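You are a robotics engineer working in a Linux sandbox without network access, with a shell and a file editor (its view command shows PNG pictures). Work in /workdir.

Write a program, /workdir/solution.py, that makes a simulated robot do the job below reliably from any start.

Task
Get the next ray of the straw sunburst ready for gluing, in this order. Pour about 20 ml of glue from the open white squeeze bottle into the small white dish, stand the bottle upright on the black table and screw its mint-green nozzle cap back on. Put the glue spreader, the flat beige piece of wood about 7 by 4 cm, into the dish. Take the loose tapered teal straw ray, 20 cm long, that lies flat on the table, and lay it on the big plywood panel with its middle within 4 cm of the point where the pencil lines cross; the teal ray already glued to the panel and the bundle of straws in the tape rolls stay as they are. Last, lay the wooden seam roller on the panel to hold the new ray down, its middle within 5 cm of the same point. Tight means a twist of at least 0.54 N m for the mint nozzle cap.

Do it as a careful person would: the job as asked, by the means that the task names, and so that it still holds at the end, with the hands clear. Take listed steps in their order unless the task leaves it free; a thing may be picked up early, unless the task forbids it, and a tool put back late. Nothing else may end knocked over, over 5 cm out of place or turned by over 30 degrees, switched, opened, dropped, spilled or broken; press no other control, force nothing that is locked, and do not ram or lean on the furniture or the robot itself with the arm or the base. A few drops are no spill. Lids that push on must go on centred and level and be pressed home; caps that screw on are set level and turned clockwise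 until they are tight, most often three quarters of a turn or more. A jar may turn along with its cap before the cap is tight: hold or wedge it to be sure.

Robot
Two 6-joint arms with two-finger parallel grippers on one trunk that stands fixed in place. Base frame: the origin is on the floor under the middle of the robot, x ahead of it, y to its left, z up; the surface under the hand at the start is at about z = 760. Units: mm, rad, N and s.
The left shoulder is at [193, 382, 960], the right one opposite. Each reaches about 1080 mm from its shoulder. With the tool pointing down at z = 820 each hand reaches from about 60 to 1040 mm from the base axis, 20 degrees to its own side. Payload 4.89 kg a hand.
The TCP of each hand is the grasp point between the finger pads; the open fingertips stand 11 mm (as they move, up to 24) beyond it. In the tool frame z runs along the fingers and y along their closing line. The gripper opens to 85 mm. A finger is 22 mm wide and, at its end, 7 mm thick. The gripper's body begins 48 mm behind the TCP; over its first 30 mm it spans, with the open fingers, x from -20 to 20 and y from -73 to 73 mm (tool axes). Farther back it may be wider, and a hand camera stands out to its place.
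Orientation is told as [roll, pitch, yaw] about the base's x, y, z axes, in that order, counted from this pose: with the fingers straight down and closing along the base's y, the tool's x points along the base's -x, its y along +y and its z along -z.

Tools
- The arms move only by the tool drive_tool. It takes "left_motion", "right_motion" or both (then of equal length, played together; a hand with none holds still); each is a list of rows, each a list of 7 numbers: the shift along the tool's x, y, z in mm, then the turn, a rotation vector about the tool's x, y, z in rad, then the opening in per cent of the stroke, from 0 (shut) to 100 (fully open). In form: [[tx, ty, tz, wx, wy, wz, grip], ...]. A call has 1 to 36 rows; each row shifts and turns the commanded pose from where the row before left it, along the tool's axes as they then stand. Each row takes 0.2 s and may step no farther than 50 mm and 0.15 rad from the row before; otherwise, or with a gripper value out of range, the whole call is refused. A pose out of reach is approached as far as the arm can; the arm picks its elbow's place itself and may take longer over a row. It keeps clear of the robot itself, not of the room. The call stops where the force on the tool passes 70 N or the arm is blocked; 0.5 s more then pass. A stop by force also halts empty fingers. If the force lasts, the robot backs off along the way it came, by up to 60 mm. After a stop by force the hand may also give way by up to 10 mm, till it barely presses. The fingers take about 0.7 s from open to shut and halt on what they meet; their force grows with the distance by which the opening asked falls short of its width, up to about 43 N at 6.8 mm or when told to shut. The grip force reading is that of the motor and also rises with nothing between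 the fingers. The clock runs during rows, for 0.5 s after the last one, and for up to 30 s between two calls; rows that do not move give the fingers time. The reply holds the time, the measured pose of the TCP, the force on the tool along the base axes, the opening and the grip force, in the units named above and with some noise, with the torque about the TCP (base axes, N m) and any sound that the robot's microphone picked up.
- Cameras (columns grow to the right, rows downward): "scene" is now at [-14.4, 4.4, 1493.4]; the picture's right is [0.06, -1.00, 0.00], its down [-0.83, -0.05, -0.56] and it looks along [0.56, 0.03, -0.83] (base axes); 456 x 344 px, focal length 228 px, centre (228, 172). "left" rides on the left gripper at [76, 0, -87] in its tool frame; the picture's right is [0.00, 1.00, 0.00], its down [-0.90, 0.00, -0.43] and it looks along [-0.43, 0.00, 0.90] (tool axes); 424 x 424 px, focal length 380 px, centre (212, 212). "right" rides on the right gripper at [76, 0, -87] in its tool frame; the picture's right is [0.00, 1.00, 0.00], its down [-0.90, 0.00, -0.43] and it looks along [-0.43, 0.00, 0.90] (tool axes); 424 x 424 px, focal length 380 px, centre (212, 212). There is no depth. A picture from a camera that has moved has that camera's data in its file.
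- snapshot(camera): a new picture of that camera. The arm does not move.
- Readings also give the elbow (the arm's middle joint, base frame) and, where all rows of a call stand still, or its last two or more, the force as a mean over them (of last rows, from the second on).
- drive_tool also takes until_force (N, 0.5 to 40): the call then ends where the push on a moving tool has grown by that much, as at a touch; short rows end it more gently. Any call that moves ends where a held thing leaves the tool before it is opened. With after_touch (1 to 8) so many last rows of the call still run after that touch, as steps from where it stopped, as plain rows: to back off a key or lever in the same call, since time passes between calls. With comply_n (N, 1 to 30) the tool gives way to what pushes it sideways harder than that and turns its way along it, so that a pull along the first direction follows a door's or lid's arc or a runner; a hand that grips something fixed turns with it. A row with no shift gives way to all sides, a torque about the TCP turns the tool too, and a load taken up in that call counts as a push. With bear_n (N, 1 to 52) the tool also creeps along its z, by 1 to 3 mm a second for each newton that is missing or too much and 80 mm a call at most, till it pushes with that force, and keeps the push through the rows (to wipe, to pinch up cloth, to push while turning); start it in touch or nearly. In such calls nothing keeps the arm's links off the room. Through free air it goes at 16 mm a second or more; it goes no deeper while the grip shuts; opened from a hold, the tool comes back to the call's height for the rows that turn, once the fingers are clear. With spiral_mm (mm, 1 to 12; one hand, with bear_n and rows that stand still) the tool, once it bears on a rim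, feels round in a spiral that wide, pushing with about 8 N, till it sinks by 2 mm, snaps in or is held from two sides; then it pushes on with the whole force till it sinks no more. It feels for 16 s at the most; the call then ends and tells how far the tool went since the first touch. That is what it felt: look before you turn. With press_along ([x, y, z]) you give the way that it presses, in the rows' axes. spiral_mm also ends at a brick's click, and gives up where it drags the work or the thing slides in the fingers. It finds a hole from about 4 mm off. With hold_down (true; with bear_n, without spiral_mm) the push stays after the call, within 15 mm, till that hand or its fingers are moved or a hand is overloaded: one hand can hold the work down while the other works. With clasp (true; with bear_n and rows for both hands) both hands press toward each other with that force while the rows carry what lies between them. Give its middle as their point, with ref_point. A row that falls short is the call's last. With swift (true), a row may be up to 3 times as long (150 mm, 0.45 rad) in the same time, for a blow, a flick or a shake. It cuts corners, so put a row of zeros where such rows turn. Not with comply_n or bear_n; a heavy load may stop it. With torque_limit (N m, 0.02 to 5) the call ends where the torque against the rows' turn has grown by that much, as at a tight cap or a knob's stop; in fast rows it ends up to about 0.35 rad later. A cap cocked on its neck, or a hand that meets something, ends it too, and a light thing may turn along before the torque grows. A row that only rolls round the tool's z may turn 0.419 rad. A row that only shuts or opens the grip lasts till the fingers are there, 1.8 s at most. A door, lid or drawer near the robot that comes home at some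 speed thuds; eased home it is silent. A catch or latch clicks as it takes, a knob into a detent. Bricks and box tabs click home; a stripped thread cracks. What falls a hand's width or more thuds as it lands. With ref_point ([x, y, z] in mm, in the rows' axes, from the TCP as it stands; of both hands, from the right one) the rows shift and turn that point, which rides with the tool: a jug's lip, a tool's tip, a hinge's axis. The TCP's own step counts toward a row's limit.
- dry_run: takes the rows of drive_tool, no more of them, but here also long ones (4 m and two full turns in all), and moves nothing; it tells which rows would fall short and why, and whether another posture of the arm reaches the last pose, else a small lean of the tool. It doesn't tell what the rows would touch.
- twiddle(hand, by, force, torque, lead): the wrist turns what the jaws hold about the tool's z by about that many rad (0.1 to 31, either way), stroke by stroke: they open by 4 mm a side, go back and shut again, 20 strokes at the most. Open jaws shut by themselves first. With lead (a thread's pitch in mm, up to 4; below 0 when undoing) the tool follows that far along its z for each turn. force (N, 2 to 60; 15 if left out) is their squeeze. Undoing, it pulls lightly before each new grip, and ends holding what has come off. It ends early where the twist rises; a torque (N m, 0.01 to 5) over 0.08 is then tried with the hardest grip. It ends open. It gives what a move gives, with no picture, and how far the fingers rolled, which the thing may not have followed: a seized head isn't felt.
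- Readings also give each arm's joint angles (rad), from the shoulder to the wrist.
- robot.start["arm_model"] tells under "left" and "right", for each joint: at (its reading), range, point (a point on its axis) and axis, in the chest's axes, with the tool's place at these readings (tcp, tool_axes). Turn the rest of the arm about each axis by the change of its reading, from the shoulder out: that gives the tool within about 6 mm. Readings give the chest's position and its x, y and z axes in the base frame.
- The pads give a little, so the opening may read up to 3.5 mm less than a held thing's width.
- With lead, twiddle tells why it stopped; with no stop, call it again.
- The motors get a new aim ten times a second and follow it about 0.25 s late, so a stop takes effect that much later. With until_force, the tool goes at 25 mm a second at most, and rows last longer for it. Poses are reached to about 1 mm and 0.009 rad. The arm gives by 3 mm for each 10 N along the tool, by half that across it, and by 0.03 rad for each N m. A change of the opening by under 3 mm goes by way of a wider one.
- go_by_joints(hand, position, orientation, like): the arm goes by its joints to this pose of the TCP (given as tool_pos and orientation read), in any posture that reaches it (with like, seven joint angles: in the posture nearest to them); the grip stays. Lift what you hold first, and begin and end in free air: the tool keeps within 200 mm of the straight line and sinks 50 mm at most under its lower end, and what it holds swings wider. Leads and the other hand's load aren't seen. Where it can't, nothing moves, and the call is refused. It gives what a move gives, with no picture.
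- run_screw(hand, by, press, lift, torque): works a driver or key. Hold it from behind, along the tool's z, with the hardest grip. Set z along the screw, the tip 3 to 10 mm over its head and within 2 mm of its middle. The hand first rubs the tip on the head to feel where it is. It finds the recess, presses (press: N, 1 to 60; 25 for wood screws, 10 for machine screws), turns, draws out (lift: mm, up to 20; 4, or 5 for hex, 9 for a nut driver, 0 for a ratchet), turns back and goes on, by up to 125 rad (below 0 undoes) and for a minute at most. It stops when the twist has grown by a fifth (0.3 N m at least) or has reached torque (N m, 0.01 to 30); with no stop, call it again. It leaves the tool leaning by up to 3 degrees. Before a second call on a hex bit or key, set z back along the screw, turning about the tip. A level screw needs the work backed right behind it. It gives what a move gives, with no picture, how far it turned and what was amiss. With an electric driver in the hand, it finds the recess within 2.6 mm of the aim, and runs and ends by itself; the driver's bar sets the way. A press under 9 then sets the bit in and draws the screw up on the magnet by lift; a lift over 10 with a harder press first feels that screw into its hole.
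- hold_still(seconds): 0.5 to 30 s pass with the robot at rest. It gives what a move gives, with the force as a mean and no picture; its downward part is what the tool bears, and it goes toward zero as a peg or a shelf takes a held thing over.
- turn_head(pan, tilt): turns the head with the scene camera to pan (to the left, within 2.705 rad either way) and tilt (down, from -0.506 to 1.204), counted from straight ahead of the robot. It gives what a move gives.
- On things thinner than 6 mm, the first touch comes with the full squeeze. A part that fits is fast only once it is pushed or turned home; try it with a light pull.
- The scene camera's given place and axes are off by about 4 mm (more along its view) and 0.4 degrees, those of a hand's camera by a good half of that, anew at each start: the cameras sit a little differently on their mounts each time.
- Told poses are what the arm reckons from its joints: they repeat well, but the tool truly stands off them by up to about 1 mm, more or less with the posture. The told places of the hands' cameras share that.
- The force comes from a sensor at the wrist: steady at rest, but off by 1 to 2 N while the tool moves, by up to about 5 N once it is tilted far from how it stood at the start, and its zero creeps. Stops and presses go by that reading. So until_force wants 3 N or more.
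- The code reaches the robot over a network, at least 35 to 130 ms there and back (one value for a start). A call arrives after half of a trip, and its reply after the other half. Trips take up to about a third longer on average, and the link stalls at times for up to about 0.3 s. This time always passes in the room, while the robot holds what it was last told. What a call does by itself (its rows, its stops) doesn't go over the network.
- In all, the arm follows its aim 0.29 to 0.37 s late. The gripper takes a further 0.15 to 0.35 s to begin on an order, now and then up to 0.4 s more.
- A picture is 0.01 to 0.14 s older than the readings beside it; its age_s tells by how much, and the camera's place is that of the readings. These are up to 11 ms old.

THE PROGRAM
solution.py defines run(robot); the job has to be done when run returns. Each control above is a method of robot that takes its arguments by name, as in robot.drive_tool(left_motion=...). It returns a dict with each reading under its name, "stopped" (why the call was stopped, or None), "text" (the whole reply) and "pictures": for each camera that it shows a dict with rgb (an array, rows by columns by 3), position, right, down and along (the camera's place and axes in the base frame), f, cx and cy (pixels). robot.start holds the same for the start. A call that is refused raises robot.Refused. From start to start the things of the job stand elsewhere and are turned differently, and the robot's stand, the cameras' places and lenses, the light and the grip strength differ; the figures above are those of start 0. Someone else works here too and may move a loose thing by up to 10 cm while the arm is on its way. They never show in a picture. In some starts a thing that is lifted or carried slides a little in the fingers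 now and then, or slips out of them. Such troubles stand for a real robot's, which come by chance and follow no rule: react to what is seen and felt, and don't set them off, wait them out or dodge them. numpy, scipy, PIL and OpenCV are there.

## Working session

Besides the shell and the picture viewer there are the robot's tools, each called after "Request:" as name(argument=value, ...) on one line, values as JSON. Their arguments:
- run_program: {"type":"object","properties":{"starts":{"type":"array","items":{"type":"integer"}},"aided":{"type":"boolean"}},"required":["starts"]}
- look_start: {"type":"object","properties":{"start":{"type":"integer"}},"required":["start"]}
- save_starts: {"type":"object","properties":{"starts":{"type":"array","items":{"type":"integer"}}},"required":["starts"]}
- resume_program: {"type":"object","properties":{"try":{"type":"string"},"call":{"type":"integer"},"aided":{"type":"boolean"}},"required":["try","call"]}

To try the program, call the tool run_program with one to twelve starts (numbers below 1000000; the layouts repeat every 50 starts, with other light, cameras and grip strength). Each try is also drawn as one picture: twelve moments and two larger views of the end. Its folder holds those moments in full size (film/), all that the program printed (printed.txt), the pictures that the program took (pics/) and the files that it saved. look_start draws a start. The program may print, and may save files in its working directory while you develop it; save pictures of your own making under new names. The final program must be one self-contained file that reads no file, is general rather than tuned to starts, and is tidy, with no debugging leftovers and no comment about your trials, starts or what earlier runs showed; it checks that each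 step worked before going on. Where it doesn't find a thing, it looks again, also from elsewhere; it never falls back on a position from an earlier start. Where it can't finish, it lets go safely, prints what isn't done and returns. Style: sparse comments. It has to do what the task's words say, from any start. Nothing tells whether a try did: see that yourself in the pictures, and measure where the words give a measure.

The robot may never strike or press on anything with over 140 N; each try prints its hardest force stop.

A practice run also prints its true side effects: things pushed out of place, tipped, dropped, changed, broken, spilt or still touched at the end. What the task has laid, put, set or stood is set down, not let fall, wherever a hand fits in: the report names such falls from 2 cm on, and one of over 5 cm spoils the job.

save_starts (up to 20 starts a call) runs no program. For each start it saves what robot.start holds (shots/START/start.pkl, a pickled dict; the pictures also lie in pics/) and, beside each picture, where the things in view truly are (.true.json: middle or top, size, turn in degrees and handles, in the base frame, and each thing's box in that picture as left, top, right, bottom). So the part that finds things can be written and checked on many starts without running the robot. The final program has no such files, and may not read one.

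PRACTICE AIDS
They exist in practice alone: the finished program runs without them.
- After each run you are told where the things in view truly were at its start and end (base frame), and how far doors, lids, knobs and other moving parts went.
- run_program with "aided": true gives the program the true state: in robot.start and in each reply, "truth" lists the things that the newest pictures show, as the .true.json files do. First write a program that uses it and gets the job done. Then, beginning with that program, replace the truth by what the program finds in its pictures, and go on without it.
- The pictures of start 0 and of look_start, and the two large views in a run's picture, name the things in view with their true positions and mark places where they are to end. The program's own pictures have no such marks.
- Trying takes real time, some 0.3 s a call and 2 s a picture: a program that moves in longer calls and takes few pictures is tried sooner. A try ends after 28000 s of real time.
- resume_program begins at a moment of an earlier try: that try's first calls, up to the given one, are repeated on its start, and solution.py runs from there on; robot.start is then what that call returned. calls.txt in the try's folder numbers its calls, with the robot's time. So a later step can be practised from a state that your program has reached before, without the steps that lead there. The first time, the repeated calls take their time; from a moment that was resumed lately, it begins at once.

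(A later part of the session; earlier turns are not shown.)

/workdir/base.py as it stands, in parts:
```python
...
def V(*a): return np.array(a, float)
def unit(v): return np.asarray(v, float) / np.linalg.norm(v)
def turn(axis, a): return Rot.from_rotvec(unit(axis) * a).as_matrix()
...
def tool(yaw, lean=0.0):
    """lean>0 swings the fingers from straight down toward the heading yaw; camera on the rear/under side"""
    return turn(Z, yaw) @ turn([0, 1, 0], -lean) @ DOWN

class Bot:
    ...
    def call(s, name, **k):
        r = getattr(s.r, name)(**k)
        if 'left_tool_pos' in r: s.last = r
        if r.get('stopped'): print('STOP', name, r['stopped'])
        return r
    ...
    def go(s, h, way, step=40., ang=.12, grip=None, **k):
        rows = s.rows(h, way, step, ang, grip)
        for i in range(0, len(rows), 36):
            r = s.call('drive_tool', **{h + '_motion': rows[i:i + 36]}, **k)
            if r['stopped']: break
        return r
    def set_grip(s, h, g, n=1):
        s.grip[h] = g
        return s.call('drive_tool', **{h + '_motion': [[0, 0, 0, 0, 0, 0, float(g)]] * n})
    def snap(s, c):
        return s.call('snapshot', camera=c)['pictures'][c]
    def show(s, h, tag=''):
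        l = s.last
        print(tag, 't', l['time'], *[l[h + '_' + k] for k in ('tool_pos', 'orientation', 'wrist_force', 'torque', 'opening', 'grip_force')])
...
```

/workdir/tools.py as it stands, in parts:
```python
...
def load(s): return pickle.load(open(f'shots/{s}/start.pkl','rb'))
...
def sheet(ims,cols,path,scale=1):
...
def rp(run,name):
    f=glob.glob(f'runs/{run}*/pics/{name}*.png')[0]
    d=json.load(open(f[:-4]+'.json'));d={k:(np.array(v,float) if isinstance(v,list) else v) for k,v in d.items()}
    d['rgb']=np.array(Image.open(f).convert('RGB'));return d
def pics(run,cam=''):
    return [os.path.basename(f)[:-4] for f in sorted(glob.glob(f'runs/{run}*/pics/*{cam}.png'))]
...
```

View /workdir/tmp/a.png

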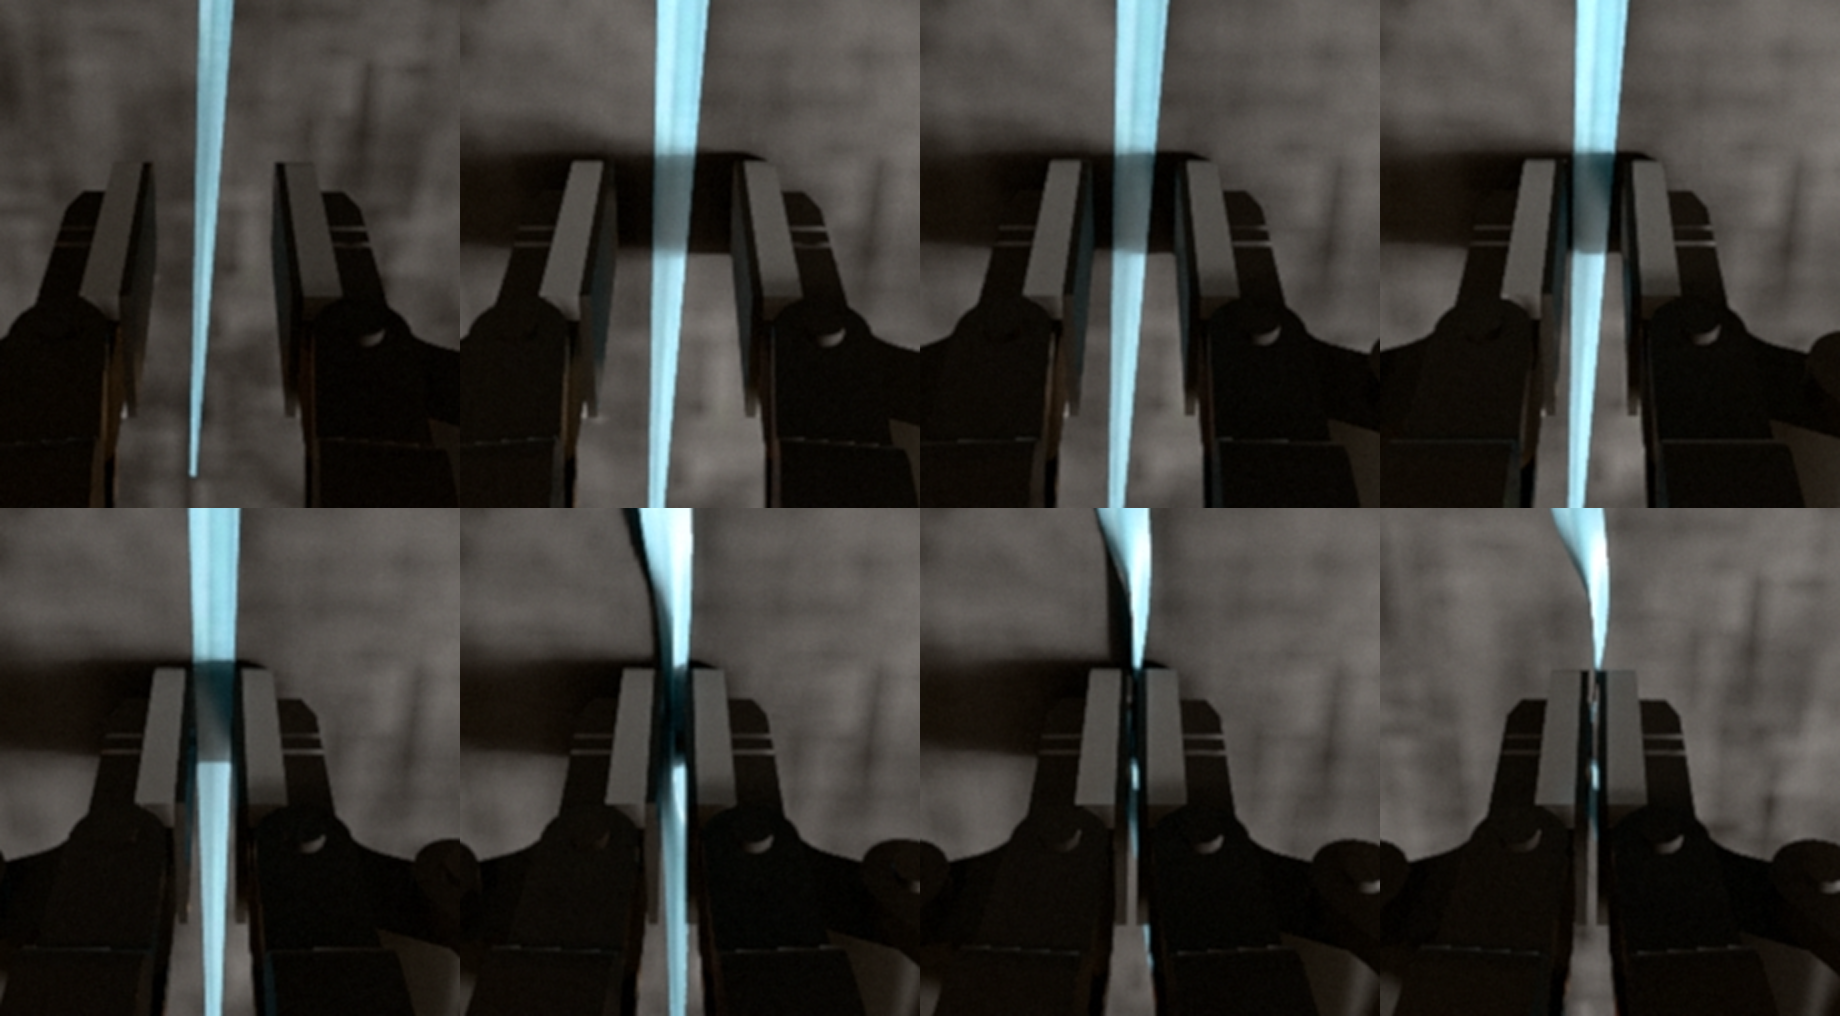

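```bash
cd /workdir
cat > kin.py <<'E'
import numpy as np
Z=np.array([0,0,1.])
LO=np.array([-2.967,-1.658,.035,-1.152,-2.967,-3.054]);HI=np.array([2.967,1.955,2.862,4.765,2.967,3.054])
def ik(hand,p,R,flip=False):
    s=-1 if hand=='left' else 1
    base=np.array([60,-420.*s,960]);tz=R[:,2]
    P5=p-242*tz;d=P5-base;r=np.hypot(d[0],d[1])
    if r<140:return None
    th=np.arctan2(d[1],d[0])-np.arcsin(s*134/r)
    h=np.array([np.cos(th),np.sin(th),0]);n=np.cross(Z,h)
    a=np.cross(tz,n);sn=np.linalg.norm(a);a/=sn
    if flip:a=-a
    P4=P5-100*a-s*134*n
    u,v=(P4-base)@h,(P4-base)[2]
    c=(u*u+v*v-425**2-392**2)/(2*425*392)
    if abs(c)>1:return None
    q3=np.arccos(c);q2=np.arctan2(u,v)-np.arctan2(392*np.sin(q3),425+392*c)
    phi=np.arctan2(-a[2],a@h);q4=(q2+q3-phi+1.335)%(2*np.pi)-1.335
    q5=np.arctan2(sn*(-1 if flip else 1),s*tz@n)
    q6=np.arctan2(s*np.cross(-a,R[:,0])@tz,-a@R[:,0])
    el=base+425*(np.sin(q2)*h+np.cos(q2)*Z)
    return np.array([s*th,q2,q3,q4,q5,q6]),dict(P5=P5,P4=P4,W1=P4+s*134*n,el=el,base=base,n=n*s)
E
cat > t.py <<'E'
from tools import *
from base import *
from kin import *
np.set_printoptions(precision=2,suppress=True,linewidth=150)
for s in (0,4):
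  d=load(s)
  for h in ('left','right'):
    print(ik(h,V(*d[h+'_tool_pos']),tool(0))[0],d[h+'_joint angles'])
def side(yaw,al): return tool(yaw,np.pi/2-al)@turn(Z,np.pi)
for B in ((491,637),(434,507),(647,616),(587,447),(565,805)):
  print(B)
  for yaw in (-90,-60,-45,-30,45,60,75,90):
    for al in (25,):
      r=ik('left',V(*B,800),side(np.radians(yaw),np.radians(al)))
      if r: print('  ',yaw,al,r[0],(r[0]>LO).all() and (r[0]<HI).all(),r[1]['P5'].round(),r[1]['P4'].round())
E
python3 t.py
```

```text
[-1.29 -0.2   1.8   1.6   1.57 -1.29] [-1.293, -0.201, 0.0, 1.801, 1.6, 1.571, -1.293]
[0.57 0.21 1.37 1.58 1.57 0.57] [0.572, 0.206, 0.0, 1.374, 1.58, 1.571, 0.572]
[-0.48  0.01  1.76  1.76  1.57 -0.48] [-0.48, 0.005, 0.0, 1.756, 1.761, 1.571, -0.48]
[0.63 0.28 1.34 1.61 1.57 0.63] [0.63, 0.276, 0.0, 1.339, 1.614, 1.571, 0.628]
(491, 637)
   -90 25 [-1.01  0.73  1.66  1.32  1.07  0.26] True [491. 856. 902.] [352. 887. 990.]
   -60 25 [-1.16  0.58  2.01  1.68  0.76  0.52] True [381. 827. 902.] [234. 823. 981.]
   -45 25 [-1.23  0.52  2.21  1.99  0.61  0.73] True [336. 792. 902.] [185. 768. 970.]
   -30 25 [-1.27  0.52  2.41  2.49  0.49  1.08] True [301. 747. 902.] [146. 700. 945.]
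   45 25 [-0.71  1.06  2.51  4.71  1.64 -3.11] False [336. 482. 902.] [216. 555. 812.]
   60 25 [-0.51  1.    2.43  4.5   2.05 -2.9 ] True [381. 447. 902.] [274. 540. 814.]
   75 25 [-0.38  0.94  2.34  4.19  2.38 -2.63] True [434. 425. 902.] [327. 527. 823.]
   90 25 [-0.31  0.85  2.27  3.71  2.61 -2.22] True [491. 418. 902.] [370. 520. 847.]
(434, 507)
   -90 25 [-0.97  0.53  2.08  1.55  1.03  0.28] True [434. 726. 902.] [296. 762. 989.]
   -60 25 [-1.17  0.4   2.4   1.89  0.76  0.51] True [324. 697. 902.] [177. 693. 981.]
   -45 25 [-1.26  0.36  2.59  2.18  0.63  0.69] True [279. 662. 902.] [129. 635. 972.]
   -30 25 [-1.34  0.43  2.78  2.67  0.52  0.95] True [244. 617. 902.] [ 94. 565. 955.]
   45 25 [-0.32  1.21  2.65 -1.33  1.99 -2.93] False [279. 352. 902.] [193. 464. 814.]
   60 25 [-0.12  1.05  2.57  4.53  2.38 -2.63] True [324. 317. 902.] [247. 443. 823.]
   75 25 [-0.03  0.89  2.52  3.95  2.62 -2.19] True [377. 295. 902.] [288. 427. 850.]
   90 25 [-0.    0.67  2.45  3.13  2.71 -1.58] True [434. 288. 902.] [333. 421. 901.]
(647, 616)
   -90 25 [-0.8   0.91  1.29  1.21  0.89  0.39] True [647. 835. 902.] [513. 889. 986.]
   -60 25 [-0.9   0.73  1.76  1.83  0.57  0.82] True [537. 806. 902.] [384. 828. 964.]
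   -45 25 [-0.93  0.7   1.99  2.4   0.46  1.25] True [492. 771. 902.] [327. 775. 931.]
   -30 25 [-0.93  0.79  2.14  3.18  0.45  1.85] True [457. 726. 902.] [292. 729. 877.]
   45 25 [-0.41  0.96  2.13  4.2   1.91 -2.98] True [492. 461. 902.] [398. 566. 813.]
   60 25 [-0.3   0.95  2.04  4.    2.24 -2.77] True [537. 426. 902.] [447. 538. 818.]
   75 25 [-0.23  0.94  1.94  3.67  2.5  -2.47] True [590. 404. 902.] [491. 519. 831.]
   90 25 [-0.19  0.89  1.86  3.14  2.67 -2.  ] True [647. 397. 902.] [531. 511. 865.]
(587, 447)
   -90 25 [-0.67  0.67  1.81  1.55  0.78  0.49] True [587. 666. 902.] [457. 734. 982.]
   -60 25 [-0.77  0.57  2.23  2.32  0.5   1.04] True [477. 637. 902.] [320. 672. 948.]
   -45 25 [-0.78  0.67  2.4   3.07  0.44  1.57] True [432. 602. 902.] [266. 626. 902.]
   -30 25 [-0.76  0.86  2.46  3.86  0.52  2.18] True [397. 557. 902.] [243. 594. 851.]
   45 25 [-0.02  0.94  2.27  4.21  2.25 -2.75] True [432. 292. 902.] [375. 425. 818.]
   60 25 [ 0.07  0.9   2.19  3.84  2.52 -2.43] True [477. 257. 902.] [414. 396. 834.]
   75 25 [ 0.11  0.81  2.11  3.24  2.68 -1.93] True [530. 235. 902.] [450. 378. 871.]
   90 25 [ 0.11  0.72  1.98  2.47  2.69 -1.32] True [587. 228. 902.] [505. 371. 925.]
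(565, 805)
   -90 25 [-1.05  1.08  0.94  0.94  1.1   0.24] True [ 565. 1024.  902.] [ 425. 1050.  990.]
   -60 25 [-1.16  0.87  1.41  1.37  0.76  0.52] True [455. 995. 902.] [308. 992. 981.]
   -45 25 [-1.21  0.77  1.65  1.71  0.6   0.76] True [410. 960. 902.] [258. 938. 968.]
   -30 25 [-1.23  0.72  1.89  2.24  0.47  1.15] True [375. 915. 902.] [218. 871. 939.]
   45 25 [-0.91  0.96  2.17  4.26  1.46  3.09] False [410. 650. 902.] [278. 699. 812.]
   60 25 [-0.77  0.96  2.11  4.19  1.82 -3.02] True [455. 615. 902.] [331. 681. 812.]
   75 25 [-0.65  0.96  2.02  4.02  2.16 -2.83] True [508. 593. 902.] [387. 669. 816.]
   90 25 [-0.57  0.96  1.92  3.74  2.44 -2.56] True [565. 586. 902.] [438. 663. 827.]
```

```bash
cd /workdir
cat >> kin.py <<'E'
def fk(hand,q):
    from scipy.spatial.transform import Rotation as Rot
    s=-1 if hand=='left' else 1
    th=s*q[0];h=np.array([np.cos(th),np.sin(th),0]);n=np.cross(Z,h)
    phi=q[1]+q[2]-q[3];a=np.cos(phi)*h-np.sin(phi)*Z
    P5=np.array([60,-420.*s,960])+425*(np.sin(q[1])*h+np.cos(q[1])*Z)+392*(np.sin(q[1]+q[2])*h+np.cos(q[1]+q[2])*Z)+s*134*n+100*a
    tz=np.cos(q[4])*s*n+np.sin(q[4])*np.cross(n,a)
    tx=-a*np.cos(q[5])+s*np.sin(q[5])*np.cross(tz,-a)
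    return P5+242*tz,np.c_[tx,np.cross(tz,tx),tz]
E
cat >> base.py <<'E'
def side(yaw, al): return tool(yaw, np.pi / 2 - al) @ turn(Z, np.pi)
def joints(b, h): return np.delete(V(*b.last[h + '_joint angles']), 2)
def jway(h, q0, q1):
    n = int(np.abs(q1 - q0).max() / .08) + 1
    return [fk(h, q0 + (q1 - q0) * k / n) for k in range(1, n + 1)]
def jgo(b, h, p, R, **k):
    q0 = joints(b, h); q1 = ik(h, V(*p), R)[0]
    w = jway(h, q0, q1); w[-1] = (V(*p), R)
    return b.go(h, w, step=48, ang=.145, **k)
def look_pose(h, target, d, dist):
    d = unit(d); best = None
    x0 = unit(np.cross(d, Z)) if abs(d[2]) < .99 else V(0, 1, 0)
    for roll in np.radians(np.arange(0, 360, 15)):
        y = turn(d, roll) @ x0; dn = np.cross(d, y)
        R = np.c_[-.903 * dn - .43 * d, y, -.43 * dn + .903 * d]
        R = Rot.from_matrix(R).as_matrix()
        p = V(*target) - dist * d - R @ V(76, 0, -87)
        r = ik(h, p, R)
        if r is None: continue
        q = r[0]; m = min((q - LO).min(), (HI - q).min(), q[4] - .1, .6) - .05 * abs(q[5])
        if best is None or m > best[0]: best = (m, p, R, q, r[1])
    return best
def tr(r, name):
    return [t for t in r['truth'] if t['name'] == name]
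E
cat > t.py <<'E'
exec(open('kin.py').read()+open('base.py').read())
np.set_printoptions(precision=2,suppress=True,linewidth=150)
for h,p,R in (('left',V(491,637,800),side(-.8,.44)),('right',V(500,0,900),tool(.5,.3))):
    q=ik(h,p,R)[0];a,b=fk(h,q);print(a,np.abs(b-R).max())
for D in ((720,650),(851,558),(797,645),(756,684)):
  for el in (35,45,55):
    for az in (70,90):
      for dist in (300,350,400,450,500):
        r=look_pose('right',(*D,790),V(np.cos(np.radians(az)),np.sin(np.radians(az)),-np.tan(np.radians(el))),dist)
        if r and r[0]>.1: print(D,el,az,dist,round(r[0],2),r[1].round(),r[3]);break
E
python3 t.py
```

```text
[491. 637. 800.] 2.220446049250313e-16
[500.  -0. 900.] 4.440892098500626e-16
(720, 650) 35 70 350 0.41 [628. 462. 909.] [ 0.86  1.4   0.57  3.27  1.53 -2.51]
(720, 650) 35 90 350 0.22 [690. 450. 920.] [ 0.75  1.43  0.37  2.9   1.26 -2.23]
(720, 650) 45 70 350 0.22 [636. 484. 943.] [ 0.88  1.39  0.38  2.91  1.57 -2.56]
(720, 650) 45 90 400 0.28 [693. 435. 983.] [ 0.73  1.29  0.45  2.76  1.22 -2.57]
(720, 650) 55 70 450 0.3 [ 627.  458. 1055.] [ 0.87  1.16  0.46  2.59  1.6  -2.61]
(851, 558) 35 70 350 0.4 [756. 375. 914.] [ 0.7   1.38  0.55  3.15  1.46 -2.33]
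(851, 558) 35 90 400 0.31 [821. 317. 949.] [ 0.53  1.34  0.46  2.87  1.07 -2.34]
(851, 558) 45 70 350 0.19 [767. 392. 943.] [ 0.69  1.41  0.35  2.89  1.4  -2.64]
(851, 558) 45 90 450 0.22 [ 824.  307. 1019.] [ 0.52  1.26  0.41  2.64  1.04 -2.7 ]
(851, 558) 55 70 450 0.2 [ 758.  366. 1055.] [ 0.69  1.17  0.43  2.57  1.44 -2.72]
(797, 645) 35 70 400 0.44 [688. 424. 943.] [ 0.8   1.32  0.59  3.14  1.56 -2.29]
(797, 645) 35 90 450 0.39 [767. 363. 978.] [ 0.61  1.27  0.54  2.89  1.14 -2.3 ]
(797, 645) 45 70 400 0.16 [701. 446. 979.] [ 0.79  1.38  0.33  2.83  1.49 -2.59]
(797, 645) 45 90 500 0.25 [ 770.  359. 1054.] [ 0.6   1.21  0.41  2.62  1.11 -2.64]
(756, 684) 35 70 400 0.36 [650. 457. 938.] [ 0.84  1.39  0.52  3.21  1.51 -2.51]
(756, 684) 35 90 450 0.38 [726. 402. 978.] [ 0.68  1.28  0.53  2.9   1.2  -2.26]
(756, 684) 45 70 450 0.35 [ 648.  452. 1014.] [ 0.84  1.21  0.58  2.92  1.54 -2.57]
(756, 684) 45 90 500 0.25 [ 729.  398. 1054.] [ 0.67  1.21  0.41  2.64  1.17 -2.6 ]
```

```bash
cd /workdir; cat > e3.py <<'E'
AL = np.radians(25); GH = 40
def pour_pose(L, psi, th):
    Rb = turn(Z, psi) @ turn([0, 1, 0], th)
    return V(*L) + Rb @ V(-17, 0, GH - 146), Rb @ side(0, AL)
def run(robot):
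    b = Bot(robot)
    T = {t['name']: t for t in robot.start['truth']}
    B = V(*T['white glue bottle']['centre'][:2], 760 + GH); D = V(*T['white glue dish']['centre'][:2], 760)
    yaw = np.radians(-42); R = side(yaw, AL); hd = V(np.cos(yaw), np.sin(yaw), 0)
    jgo(b, 'left', B - 90 * hd + V(0, 0, 150), R); b.show('left')
    b.go('left', [(B - 90 * hd + V(0, 0, 10), R)], step=25); b.show('left'); b.snap('left')
    b.go('left', [(B, R)], step=15); b.show('left'); b.snap('left')
    r = b.call('hold_still', seconds=1.5); print(r['left_mean force'])
    b.set_grip('left', 0, 2); b.show('left'); b.snap('left')
    b.go('left', [(B + V(0, 0, 40), R)], step=10); b.show('left')
    r = b.call('hold_still', seconds=1.5); print(r['left_mean force']); b.snap('left')
    m, p, Rr, q, _ = look_pose('right', D + V(0, 0, 35), V(.26, .97, -.8), 350)
    jgo(b, 'right', p + V(-20, -40, 60), Rr); b.go('right', [(p, Rr)]); b.show('right'); b.snap('right')
    psi = np.radians(-25)
    def L(th): return D + V(0, 0, 50 + max(0, 70 - th) * 1.9) - 8 * V(np.cos(psi), np.sin(psi), 0)
    b.go('left', [pour_pose(L(t), psi, np.radians(t)) for t in (0, 10, 20, 30, 40)], step=15, ang=.06); b.show('left')
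    for t in range(44, 93, 4):
        b.go('left', [pour_pose(L(t), psi, np.radians(t))], step=15, ang=.04)
        r = b.call('hold_still', seconds=1.5)
        r2 = b.r.snapshot(camera='right')
        print(t, r['time'], r['left_mean force'], r['left_torque'], r['left_opening'], [{k: v for k, v in x.items() if k not in ('name', 'box', 'size')} for x in tr(r2, 'white glue bottle') + tr(r2, 'white glue dish')[:t > 88]])
    b.go('left', [pour_pose(L(t), psi, np.radians(t)) for t in (80, 60, 40, 20, 0)], step=25, ang=.1); b.show('left'); b.snap('right')
E
cat kin.py base.py e3.py > solution.py
```

```text
(no output)
```

Request:
run_program(starts=[0], aided=true)

```text
start 0: the program ran to its end; ended at 85 s after 57 calls; force stops 2, the hardest at 78 N; side effects: glue bottle is still touched; something was spilt; picture: runs/006_start0/film.png
truly, at the start (base frame, mm): white glue bottle middle [491.0, 637.0, 833.0], turned 23.0 degrees; white glue dish middle [720.0, 650.0, 774.0], turned 90.0 degrees; black work table top [760.0, 250.0, 760.0], turned 90.0 degrees; veneer glue spreader middle [835.0, 563.0, 762.0], turned 73.0 degrees; cut teal ray middle [600.0, -80.0, 760.0], its own corners [[700.0, -84.0, 760.0], [500.0, -71.0, 760.0], [500.0, -80.0, 760.0], [700.0, -85.0, 760.0]], 100% lying open; pencilled plywood panel middle [699.0, 249.0, 765.0], turned 135.0 degrees; wooden seam roller middle [780.0, 59.0, 773.0], turned 135.0 degrees; veneer slip middle [584.0, 34.0, 760.0], turned 92.0 degrees; press platen middle [585.0, 985.0, 858.0], slid to 0.0 (shut 0.0, open 58.0); seam roller wheel middle [738.0, 8.0, 775.0], turned to -1.4 degrees (shut 0.0, open 360.0); small hammer middle [604.0, -205.0, 771.0], turned 28.0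 degrees
truly, at the end (base frame, mm): white glue bottle middle [687.0, 666.0, 878.0], turned 50.0 degrees; white glue dish middle [743.0, 640.0, 774.0], turned 89.0 degrees; veneer glue spreader middle [835.0, 563.0, 762.0], turned 73.0 degrees; pencilled plywood panel middle [699.0, 249.0, 765.0], turned 135.0 degrees; wooden seam roller middle [780.0, 59.0, 773.0], turned 135.0 degrees; masking tape roll middle [656.0, 490.0, 814.0], turned -70.0 degrees; straw sliver middle [654.0, 489.0, 787.0], its own corners [[674.0, 456.0, 760.0], [632.0, 518.0, 817.0], [635.0, 520.0, 817.0], [677.0, 458.0, 760.0]], 100% lying open; red glue brush middle [570.0, 725.0, 764.0], turned 6.0 degrees; masking tape roll middle [656.0, 489.0, 778.0], turned 160.0 degrees; white straightedge middle [672.0, 380.0, 773.0], turned 90.0 degrees; rust straw coaster middle [825.0, 800.0, 765.0], turned 88.0 degrees; mint nozzle cap middle [510.0, 470.0, 786.0], turned 90.0 degrees; sponge middle [940.0, 600.0, 776.0]; plywood coaster blank middle [960.0, 720.0, 764.0], turned 93.0 degrees; golden straw coaster middle [825.0, 930.0, 765.0], turned 92.0 degrees; smudged coaster blank middle [960.0, 850.0, 764.0], turned 88.0 degrees
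truly, parts that move: press platen slides from 0 (shut) to 58 (open) mm: 0 at the start, 0 to 0 on the way, 0 at the end; seam roller wheel turns from 0 (shut) to 360 (open) degrees: -1.4 at the start, -1.4 to -1.4 on the way, -1.4 at the end
9, 0.452, 2.7] [6.3, -2.4, 14.4] [-0.18, -0.35, 0.01] 70.4 42.3
44 38.0 [7.85, -2.81, 29.7] [-0.15, -0.51, 0.05] 70.0 [{'centre': [650.0, 684.0, 835.0], 'yaw': 44.0, 'tilt': 23, 'foot_top_z': [749.0, 920.0]}]
48 41.5 [6.69, -3.67, 47.84] [-0.37, -0.72, 0.02] 69.5 [{'centre': [649.0, 685.0, 835.0], 'yaw': 47.0, 'tilt': 23, 'foot_top_z': [749.0, 920.0]}]
52 45.1 [1.7, -2.71, 68.74] [-0.45, -1.0, -0.01] 69.3 [{'centre': [648.0, 686.0, 835.0], 'yaw': 50.0, 'tilt': 23, 'foot_top_z': [749.0, 920.0]}]
STOP drive_tool stopped in row 2 (left hand): the force on the tool passed its limit at 76 N (the readings are from after the stop); the commanded pose is now the measured one
56 48.2 [-1.68, -1.71, 4.89] [-0.12, -0.03, 0.02] 69.3 [{'centre': [649.0, 686.0, 835.0], 'yaw': 50.0, 'tilt': 23, 'foot_top_z': [750.0, 920.0]}]
60 52.1 [7.43, -5.52, 29.48] [-0.44, -0.86, -0.04] 68.9 [{'centre': [651.0, 686.0, 834.0], 'yaw': 52.0, 'tilt': 28, 'foot_top_z': [748.0, 920.0]}]
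64 55.6 [9.49, -7.07, 55.68] [-0.61, -1.58, -0.08] 68.9 [{'centre': [650.0, 686.0, 834.0], 'yaw': 53.0, 'tilt': 28, 'foot_top_z': [748.0, 920.0]}]
STOP drive_tool stopped in row 3 (left hand): the force on the tool passed its limit at 78 N (the readings are from after the stop); the commanded pose is now the measured one
68 59.0 [-1.35, -0.67, 4.68] [-0.06, -0.04, 0.01] 68.9 [{'centre': [652.0, 686.0, 834.0], 'yaw': 53.0, 'tilt': 29, 'foot_top_z': [748.0, 920.0]}]
72 62.7 [8.34, -3.31, 29.79] [-0.4, -0.8, 0.0] 68.9 [{'centre': [654.0, 685.0, 833.0], 'yaw': 54.0, 'tilt': 35, 'foot_top_z': [747.0, 919.0]}]
76 66.3 [15.21, -2.71, 43.27] [-0.31, -1.15, 0.02] 68.9 [{'centre': [652.0, 685.0, 831.0], 'yaw': 55.0, 'tilt': 40, 'foot_top_z': [746.0, 916.0]}]
80 70.0 [13.86, -1.41, 45.06] [-0.25, -0.96, 0.04] 68.9 [{'centre': [651.0, 685.0, 829.0], 'yaw': 56.0, 'tilt': 46, 'foot_top_z': [745.0, 912.0]}]
84 73.4 [11.08, -1.65, 32.27] [-0.13, -0.57, 0.0] 68.9 [{'centre': [651.0, 683.0, 826.0], 'yaw': 57.0, 'tilt': 50, 'foot_top_z': [745.0, 908.0]}]
88 76.8 [2.61, 0.55, 5.67] [-0.06, -0.05, 0.0] 68.9 [{'centre': [649.0, 683.0, 823.0], 'yaw': 59.0, 'tilt': 55, 'foot_top_z': [744.0, 903.0]}]
92 80.3 [-0.31, 0.46, -1.79] [-0.04, 0.03, -0.02] 68.9 [{'centre': [654.0, 682.0, 839.0], 'yaw': 59.0, 'tilt': 57, 'foot_top_z': [762.0, 916.0]}, {'centre': [720.0, 651.0, 774.0], 'yaw': 91.0, 'tilt': 0, 'foot_top_z': [760.0, 787.0]}]
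 t 85.0 [697.3, 660.3, 836.6] [-0.005, 1.138, 2.7] [-1.9, -0.8, -3.4] [-0.15, -0.31, 0.18] 68.9 36.6
```

```bash
cd /workdir; head -12 runs/006_start0/printed.txt | cut -c1-200; python3 - <<'E'
s=open('e3.py').read()
s=s.replace("def run(robot):","""PROF = np.array([(0,28),(10,31.5),(20,34),(35,35.5),(45,35),(55,33),(70,29.5),(90,25.3),(110,21.7),(128,18.5),(132,17.3),(146,17.3)])
def lip_h(th):
    drop = (146 - PROF[:, 0]) * np.cos(th) + (PROF[:, 1] - 17) * np.sin(th)
    return max(drop.max(), 0) + 27 + 15
def run(robot):""")
s=s.replace("50 + max(0, 70 - th) * 1.9","lip_h(np.radians(th))")
open('e3.py','w').write(s)
E
cat kin.py base.py e3.py > solution.py
python3 -c "
from tools import *
n=pics('006')[3:];print(n)
sheet([rp('006',k)['rgb'] for k in n[:5]+n[-3:]],4,'tmp/a.png',1.1)
"
```

```text
 t 5.6 [424.2, 697.3, 949.6] [0.009, 1.134, 2.414] [-1.1, -0.9, -1.2] [-0.18, -0.18, 0.17] 85.1 0.0
 t 7.5 [424.3, 697.3, 810.1] [-0.005, 1.136, 2.408] [-1.1, -1.2, -1.3] [-0.14, -0.2, 0.2] 85.1 0.1
 t 9.8 [491.2, 636.8, 799.6] [-0.002, 1.133, 2.409] [-1.5, -0.6, -1.6] [-0.23, -0.26, 0.16] 85.1 0.0
[-1.43, -0.76, -1.55]
 t 14.2 [491.2, 637.0, 799.7] [-0.004, 1.134, 2.407] [-1.4, -1.2, -1.5] [-0.19, -0.24, 0.21] 70.4 43.0
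 t 16.1 [491.5, 636.8, 840.1] [-0.004, 1.133, 2.4] [-0.9, -1.0, -4.2] [-0.26, -0.31, 0.14] 70.4 43.5
[-0.99, -0.98, -3.89]
 t 28.4 [643.8, 467.5, 932.3] [-1.042, 0.674, 2.808] [-0.5, 1.5, -2.1] [0.18, -0.28, -0.21] 85.1 0.1
 t 34.5 [640.9, 687.7, 803.6] [-0.009, 0.452, 2.7] [6.3, -2.4, 14.4] [-0.18, -0.35, 0.01] 70.4 42.3
44 38.0 [7.85, -2.81, 29.7] [-0.15, -0.51, 0.05] 70.0 [{'centre': [650.0, 684.0, 835.0], 'yaw': 44.0, 'tilt': 23, 'foot_top_z': [749.0, 920.0]}]
48 41.5 [6.69, -3.67, 47.84] [-0.37, -0.72, 0.02] 69.5 [{'centre': [649.0, 685.0, 835.0], 'yaw': 47.0, 'tilt': 23, 'foot_top_z': [749.0, 920.0]}]
52 45.1 [1.7, -2.71, 68.74] [-0.45, -1.0, -0.01] 69.3 [{'centre': [648.0, 686.0, 835.0], 'yaw': 50.0, 'tilt': 23, 'foot_top_z': [749.0, 920.0]}]
['004_left', '006_left', '010_left', '014_left', '019_right', '024_right', '028_right', '031_right', '035_right', '038_right', '042_right', '046_right', '049_right', '053_right', '057_right', '060_right', '064_right', '067_right', '070_right']
```

View /workdir/tmp/a.png

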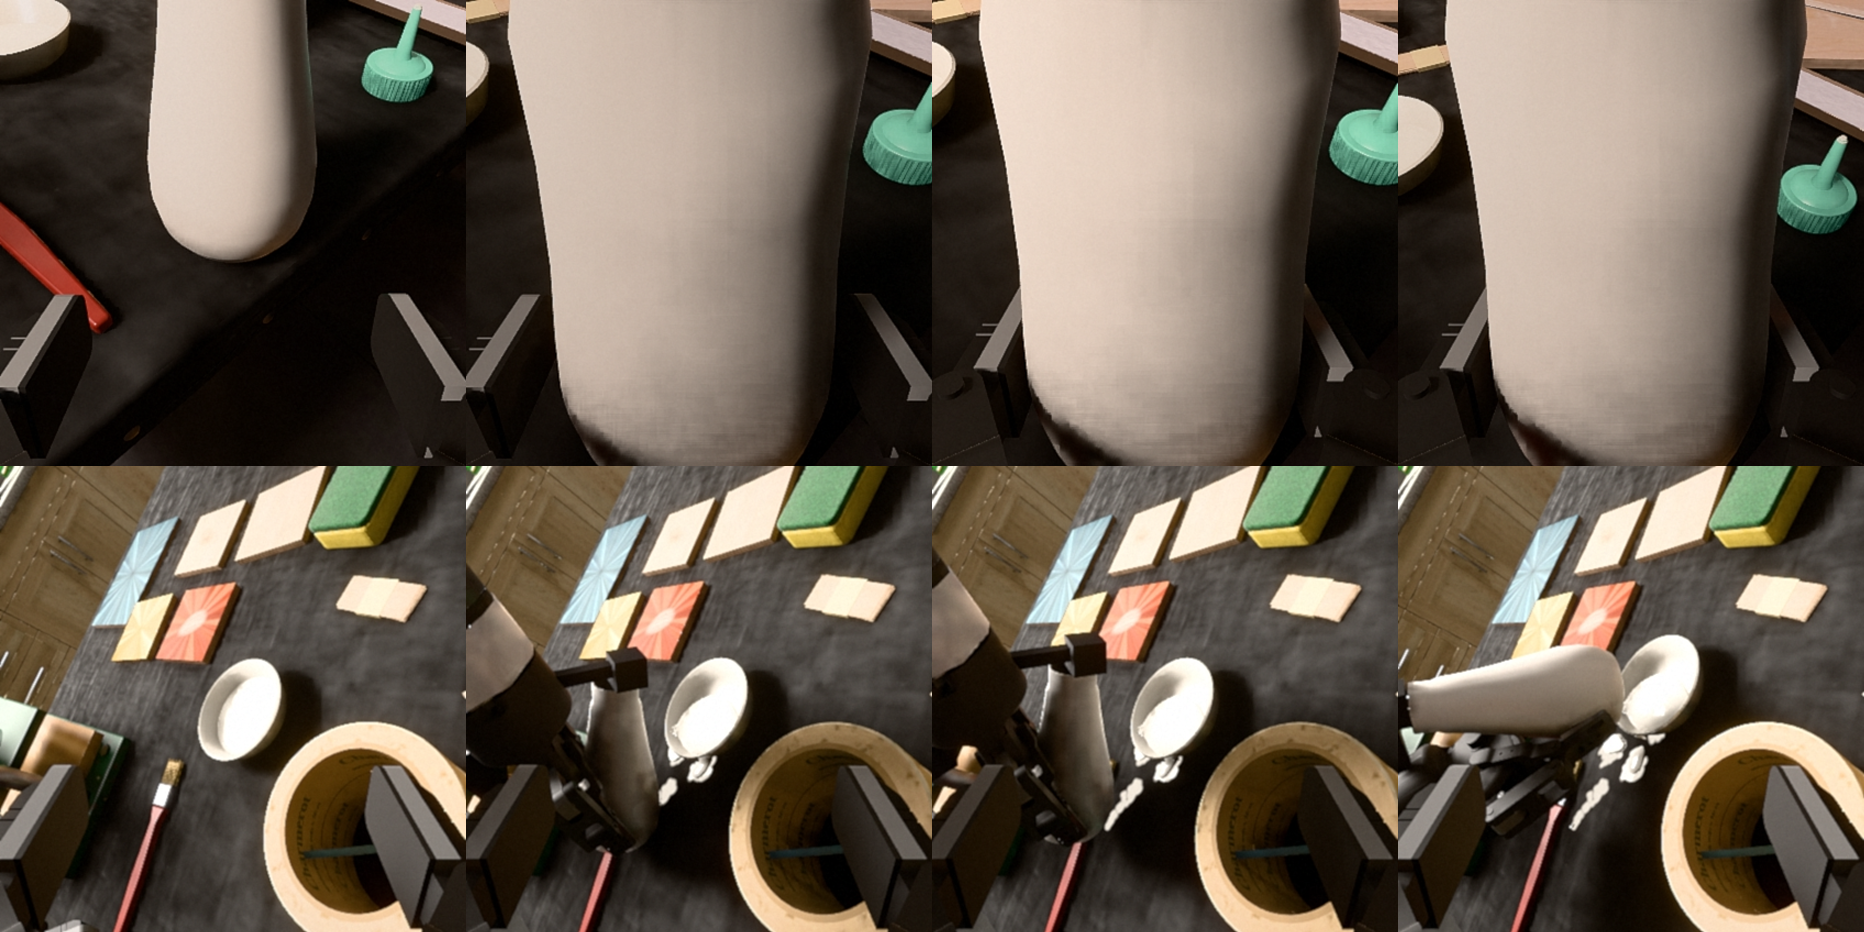

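Request:
run_program(starts=[0], aided=true)

```text
start 0: the program ran to its end; ended at 83 s after 57 calls; force stops 0; side effects: glue bottle is still touched; picture: runs/007_start0/film.png
truly, at the start (base frame, mm): white glue bottle middle [491.0, 637.0, 833.0], turned 23.0 degrees; white glue dish middle [720.0, 650.0, 774.0], turned 90.0 degrees; black work table top [760.0, 250.0, 760.0], turned 90.0 degrees; veneer glue spreader middle [835.0, 563.0, 762.0], turned 73.0 degrees; cut teal ray middle [600.0, -80.0, 760.0], its own corners [[700.0, -84.0, 760.0], [500.0, -71.0, 760.0], [500.0, -80.0, 760.0], [700.0, -85.0, 760.0]], 100% lying open; pencilled plywood panel middle [699.0, 249.0, 765.0], turned 135.0 degrees; wooden seam roller middle [780.0, 59.0, 773.0], turned 135.0 degrees; veneer slip middle [584.0, 34.0, 760.0], turned 92.0 degrees; press platen middle [585.0, 985.0, 858.0], slid to 0.0 (shut 0.0, open 58.0); seam roller wheel middle [738.0, 8.0, 775.0], turned to -1.4 degrees (shut 0.0, open 360.0); small hammer middle [604.0, -205.0, 771.0], turned 28.0 degrees
truly, at the end (base frame, mm): white glue bottle middle [697.0, 660.0, 875.0], turned 39.0 degrees; white glue dish middle [720.0, 650.0, 774.0], turned 90.0 degrees; veneer glue spreader middle [835.0, 563.0, 762.0], turned 73.0 degrees; pencilled plywood panel middle [699.0, 249.0, 765.0], turned 135.0 degrees; wooden seam roller middle [780.0, 59.0, 773.0], turned 135.0 degrees; masking tape roll middle [656.0, 490.0, 814.0], turned -70.0 degrees; straw sliver middle [654.0, 489.0, 787.0], its own corners [[674.0, 456.0, 760.0], [632.0, 518.0, 817.0], [635.0, 520.0, 817.0], [677.0, 458.0, 760.0]], 100% lying open; masking tape roll middle [656.0,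 489.0, 778.0], turned 160.0 degrees; red glue brush middle [570.0, 725.0, 764.0], turned 6.0 degrees; white straightedge middle [672.0, 380.0, 773.0], turned 90.0 degrees; rust straw coaster middle [825.0, 800.0, 765.0], turned 88.0 degrees; mint nozzle cap middle [510.0, 470.0, 786.0], turned 90.0 degrees; sponge middle [940.0, 600.0, 776.0]; plywood coaster blank middle [960.0, 720.0, 764.0], turned 93.0 degrees; golden straw coaster middle [825.0, 930.0, 765.0], turned 92.0 degrees; smudged coaster blank middle [960.0, 850.0, 764.0], turned 88.0 degrees
truly, parts that move: press platen slides from 0 (shut) to 58 (open) mm: 0 at the start, 0 to 0 on the way, 0 at the end; seam roller wheel turns from 0 (shut) to 360 (open) degrees: -1.4 at the start, -1.4 to -1.4 on the way, -1.4 at the end
, -1.55]
 t 14.2 [491.2, 637.0, 799.7] [-0.004, 1.134, 2.407] [-1.4, -1.2, -1.5] [-0.19, -0.24, 0.21] 70.4 43.0
 t 16.1 [491.5, 636.8, 840.1] [-0.004, 1.133, 2.4] [-0.9, -1.0, -4.2] [-0.26, -0.31, 0.14] 70.4 43.5
[-0.99, -0.98, -3.89]
 t 28.4 [643.8, 467.5, 932.3] [-1.042, 0.674, 2.808] [-0.5, 1.5, -2.1] [0.18, -0.28, -0.21] 85.1 0.1
 t 34.5 [639.2, 687.9, 850.4] [0.002, 0.44, 2.711] [0.5, 0.1, -2.4] [-0.06, 0.0, 0.01] 70.4 42.7
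44 37.8 [0.27, -0.31, -1.79] [0.03, -0.01, 0.05] 70.4 [{'centre': [655.0, 679.0, 875.0], 'yaw': 46.0, 'tilt': 44, 'foot_top_z': [790.0, 961.0]}]
48 41.1 [0.43, -0.09, -2.09] [-0.02, 0.03, 0.04] 70.4 [{'centre': [653.0, 682.0, 873.0], 'yaw': 48.0, 'tilt': 48, 'foot_top_z': [788.0, 957.0]}]
52 44.4 [0.24, 0.01, -1.78] [-0.03, 0.0, 0.02] 70.4 [{'centre': [651.0, 681.0, 870.0], 'yaw': 48.0, 'tilt': 52, 'foot_top_z': [788.0, 952.0]}]
56 47.8 [0.31, 0.22, -2.05] [-0.03, 0.01, 0.04] 70.4 [{'centre': [649.0, 683.0, 867.0], 'yaw': 50.0, 'tilt': 56, 'foot_top_z': [787.0, 947.0]}]
60 51.1 [0.28, 0.44, -1.59] [-0.07, 0.04, 0.01] 70.4 [{'centre': [647.0, 683.0, 864.0], 'yaw': 52.0, 'tilt': 60, 'foot_top_z': [787.0, 942.0]}]
64 54.5 [0.08, 0.26, -1.54] [-0.03, -0.02, 0.02] 70.4 [{'centre': [646.0, 684.0, 860.0], 'yaw': 54.0, 'tilt': 64, 'foot_top_z': [785.0, 934.0]}]
68 57.8 [0.16, 0.32, -1.46] [-0.04, 0.02, 0.02] 70.4 [{'centre': [646.0, 684.0, 856.0], 'yaw': 55.0, 'tilt': 68, 'foot_top_z': [785.0, 928.0]}]
72 61.2 [0.37, 0.24, -1.34] [-0.07, 0.05, 0.03] 70.4 [{'centre': [645.0, 685.0, 853.0], 'yaw': 57.0, 'tilt': 72, 'foot_top_z': [785.0, 920.0]}]
76 64.5 [-0.07, 0.21, -1.13] [0.0, -0.01, 0.0] 70.4 [{'centre': [644.0, 684.0, 849.0], 'yaw': 58.0, 'tilt': 76, 'foot_top_z': [785.0, 913.0]}]
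80 67.9 [0.11, 0.33, -1.47] [-0.03, 0.01, 0.0] 70.4 [{'centre': [645.0, 685.0, 846.0], 'yaw': 60.0, 'tilt': 80, 'foot_top_z': [787.0, 905.0]}]
84 71.2 [-0.14, 0.54, -1.36] [-0.06, 0.02, 0.02] 70.4 [{'centre': [645.0, 684.0, 843.0], 'yaw': 62.0, 'tilt': 84, 'foot_top_z': [788.0, 898.0]}]
88 74.6 [-0.11, 0.47, -1.84] [-0.03, 0.01, -0.01] 70.4 [{'centre': [645.0, 684.0, 840.0], 'yaw': 64.0, 'tilt': 88, 'foot_top_z': [790.0, 890.0]}]
92 77.9 [-0.18, 0.68, -1.41] [-0.08, 0.02, -0.01] 70.4 [{'centre': [648.0, 684.0, 838.0], 'yaw': 66.0, 'tilt': 92, 'foot_top_z': [788.0, 887.0]}, {'centre': [720.0, 650.0, 774.0], 'yaw': 90.0, 'tilt': 0, 'foot_top_z': [760.0, 787.0]}]
 t 82.7 [696.9, 660.1, 842.0] [0.003, 1.133, 2.705] [-1.5, -0.4, -3.2] [-0.17, -0.3, 0.11] 70.4 42.7
```

```bash
cd /workdir; python3 -c "
from tools import *
n=pics('007','right')[1:];print(n)
sheet([rp('007',k)['rgb'][130:290,120:280] for k in n],5,'tmp/a.png',2.4)
"
```

```text
['019_right', '024_right', '028_right', '031_right', '035_right', '038_right', '042_right', '045_right', '049_right', '052_right', '056_right', '059_right', '063_right', '066_right', '069_right']
```

View /workdir/tmp/a.png

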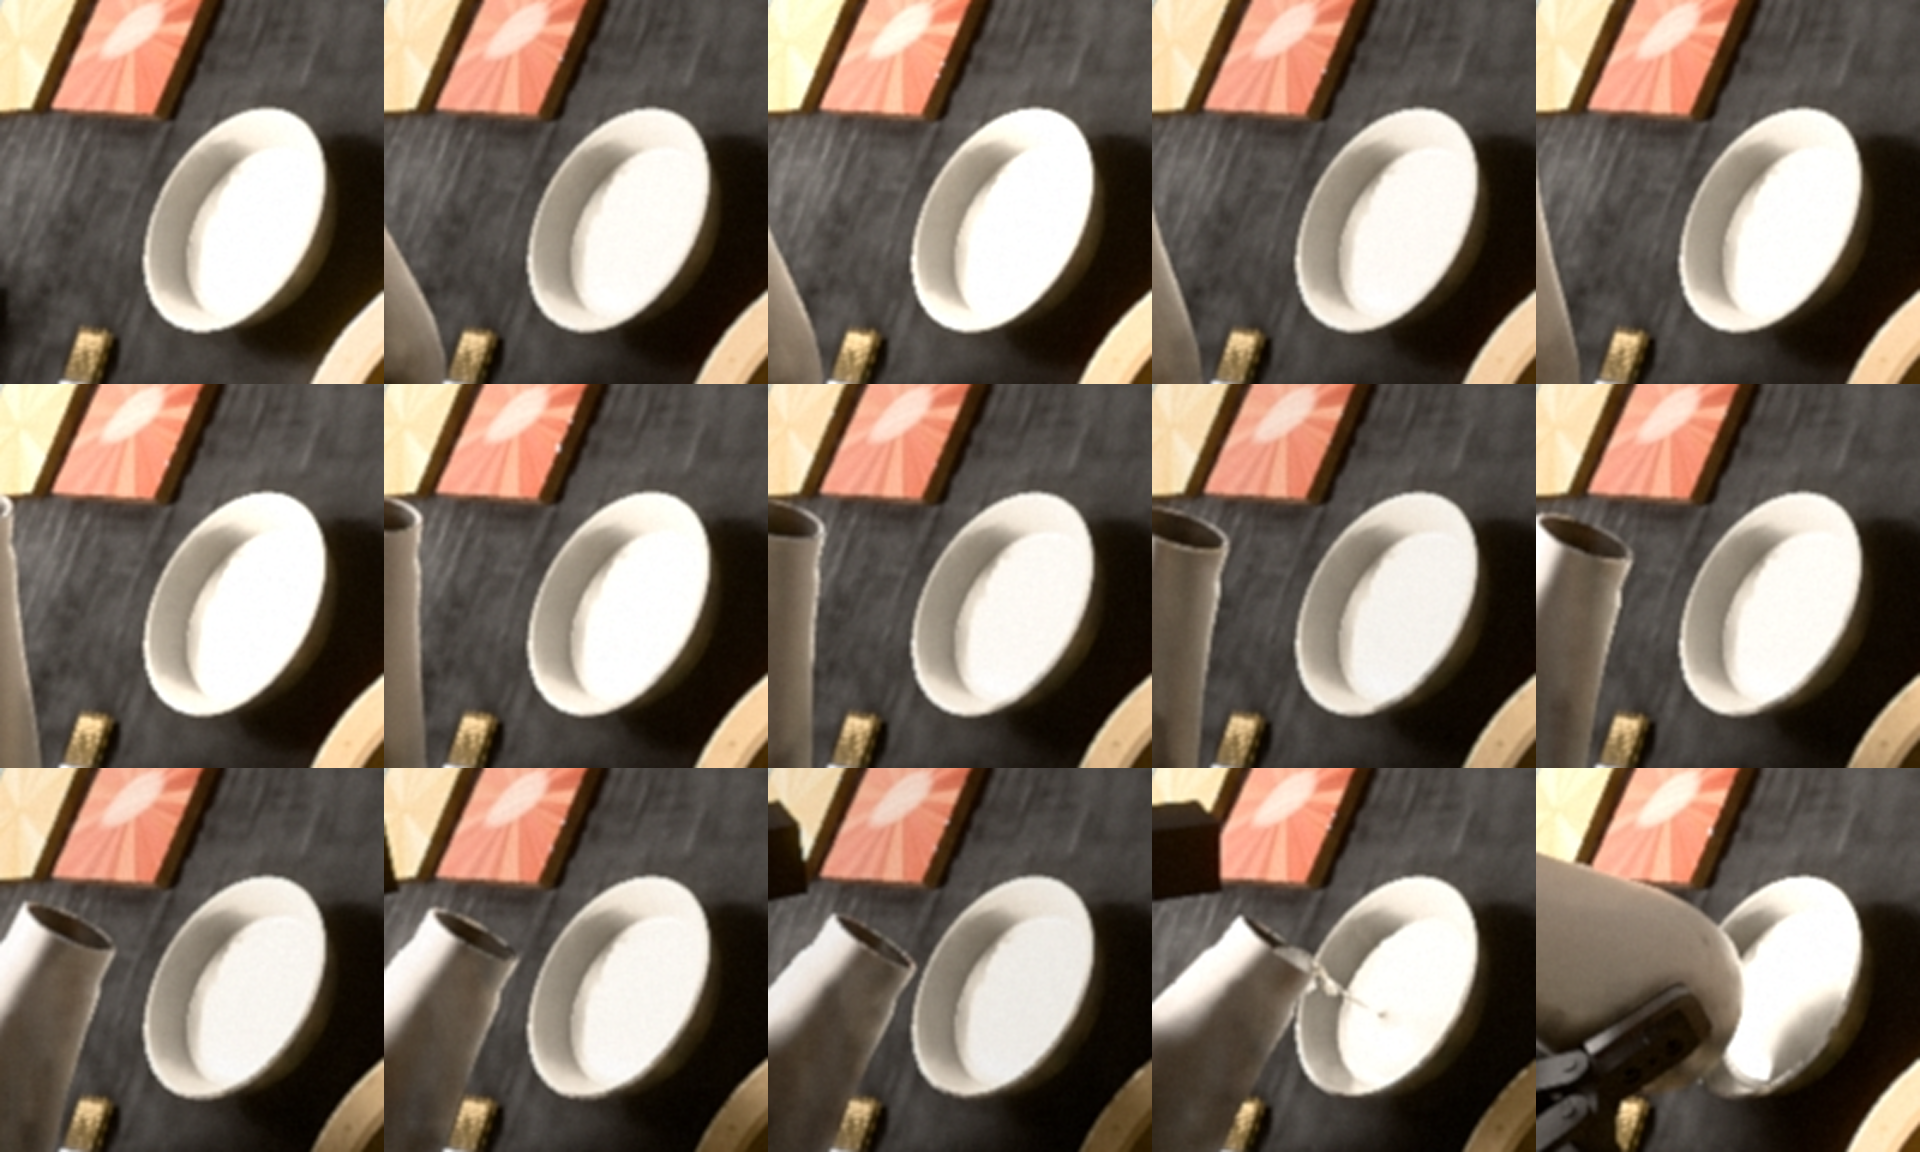

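```bash
cd /workdir; python3 -c "
from tools import *
n=pics('006','right')[1:];print(n)
sheet([rp('006',k)['rgb'][130:350,60:280] for k in n],5,'tmp/a.png',1.7)
"
```

```text
['019_right', '024_right', '028_right', '031_right', '035_right', '038_right', '042_right', '046_right', '049_right', '053_right', '057_right', '060_right', '064_right', '067_right', '070_right']
```

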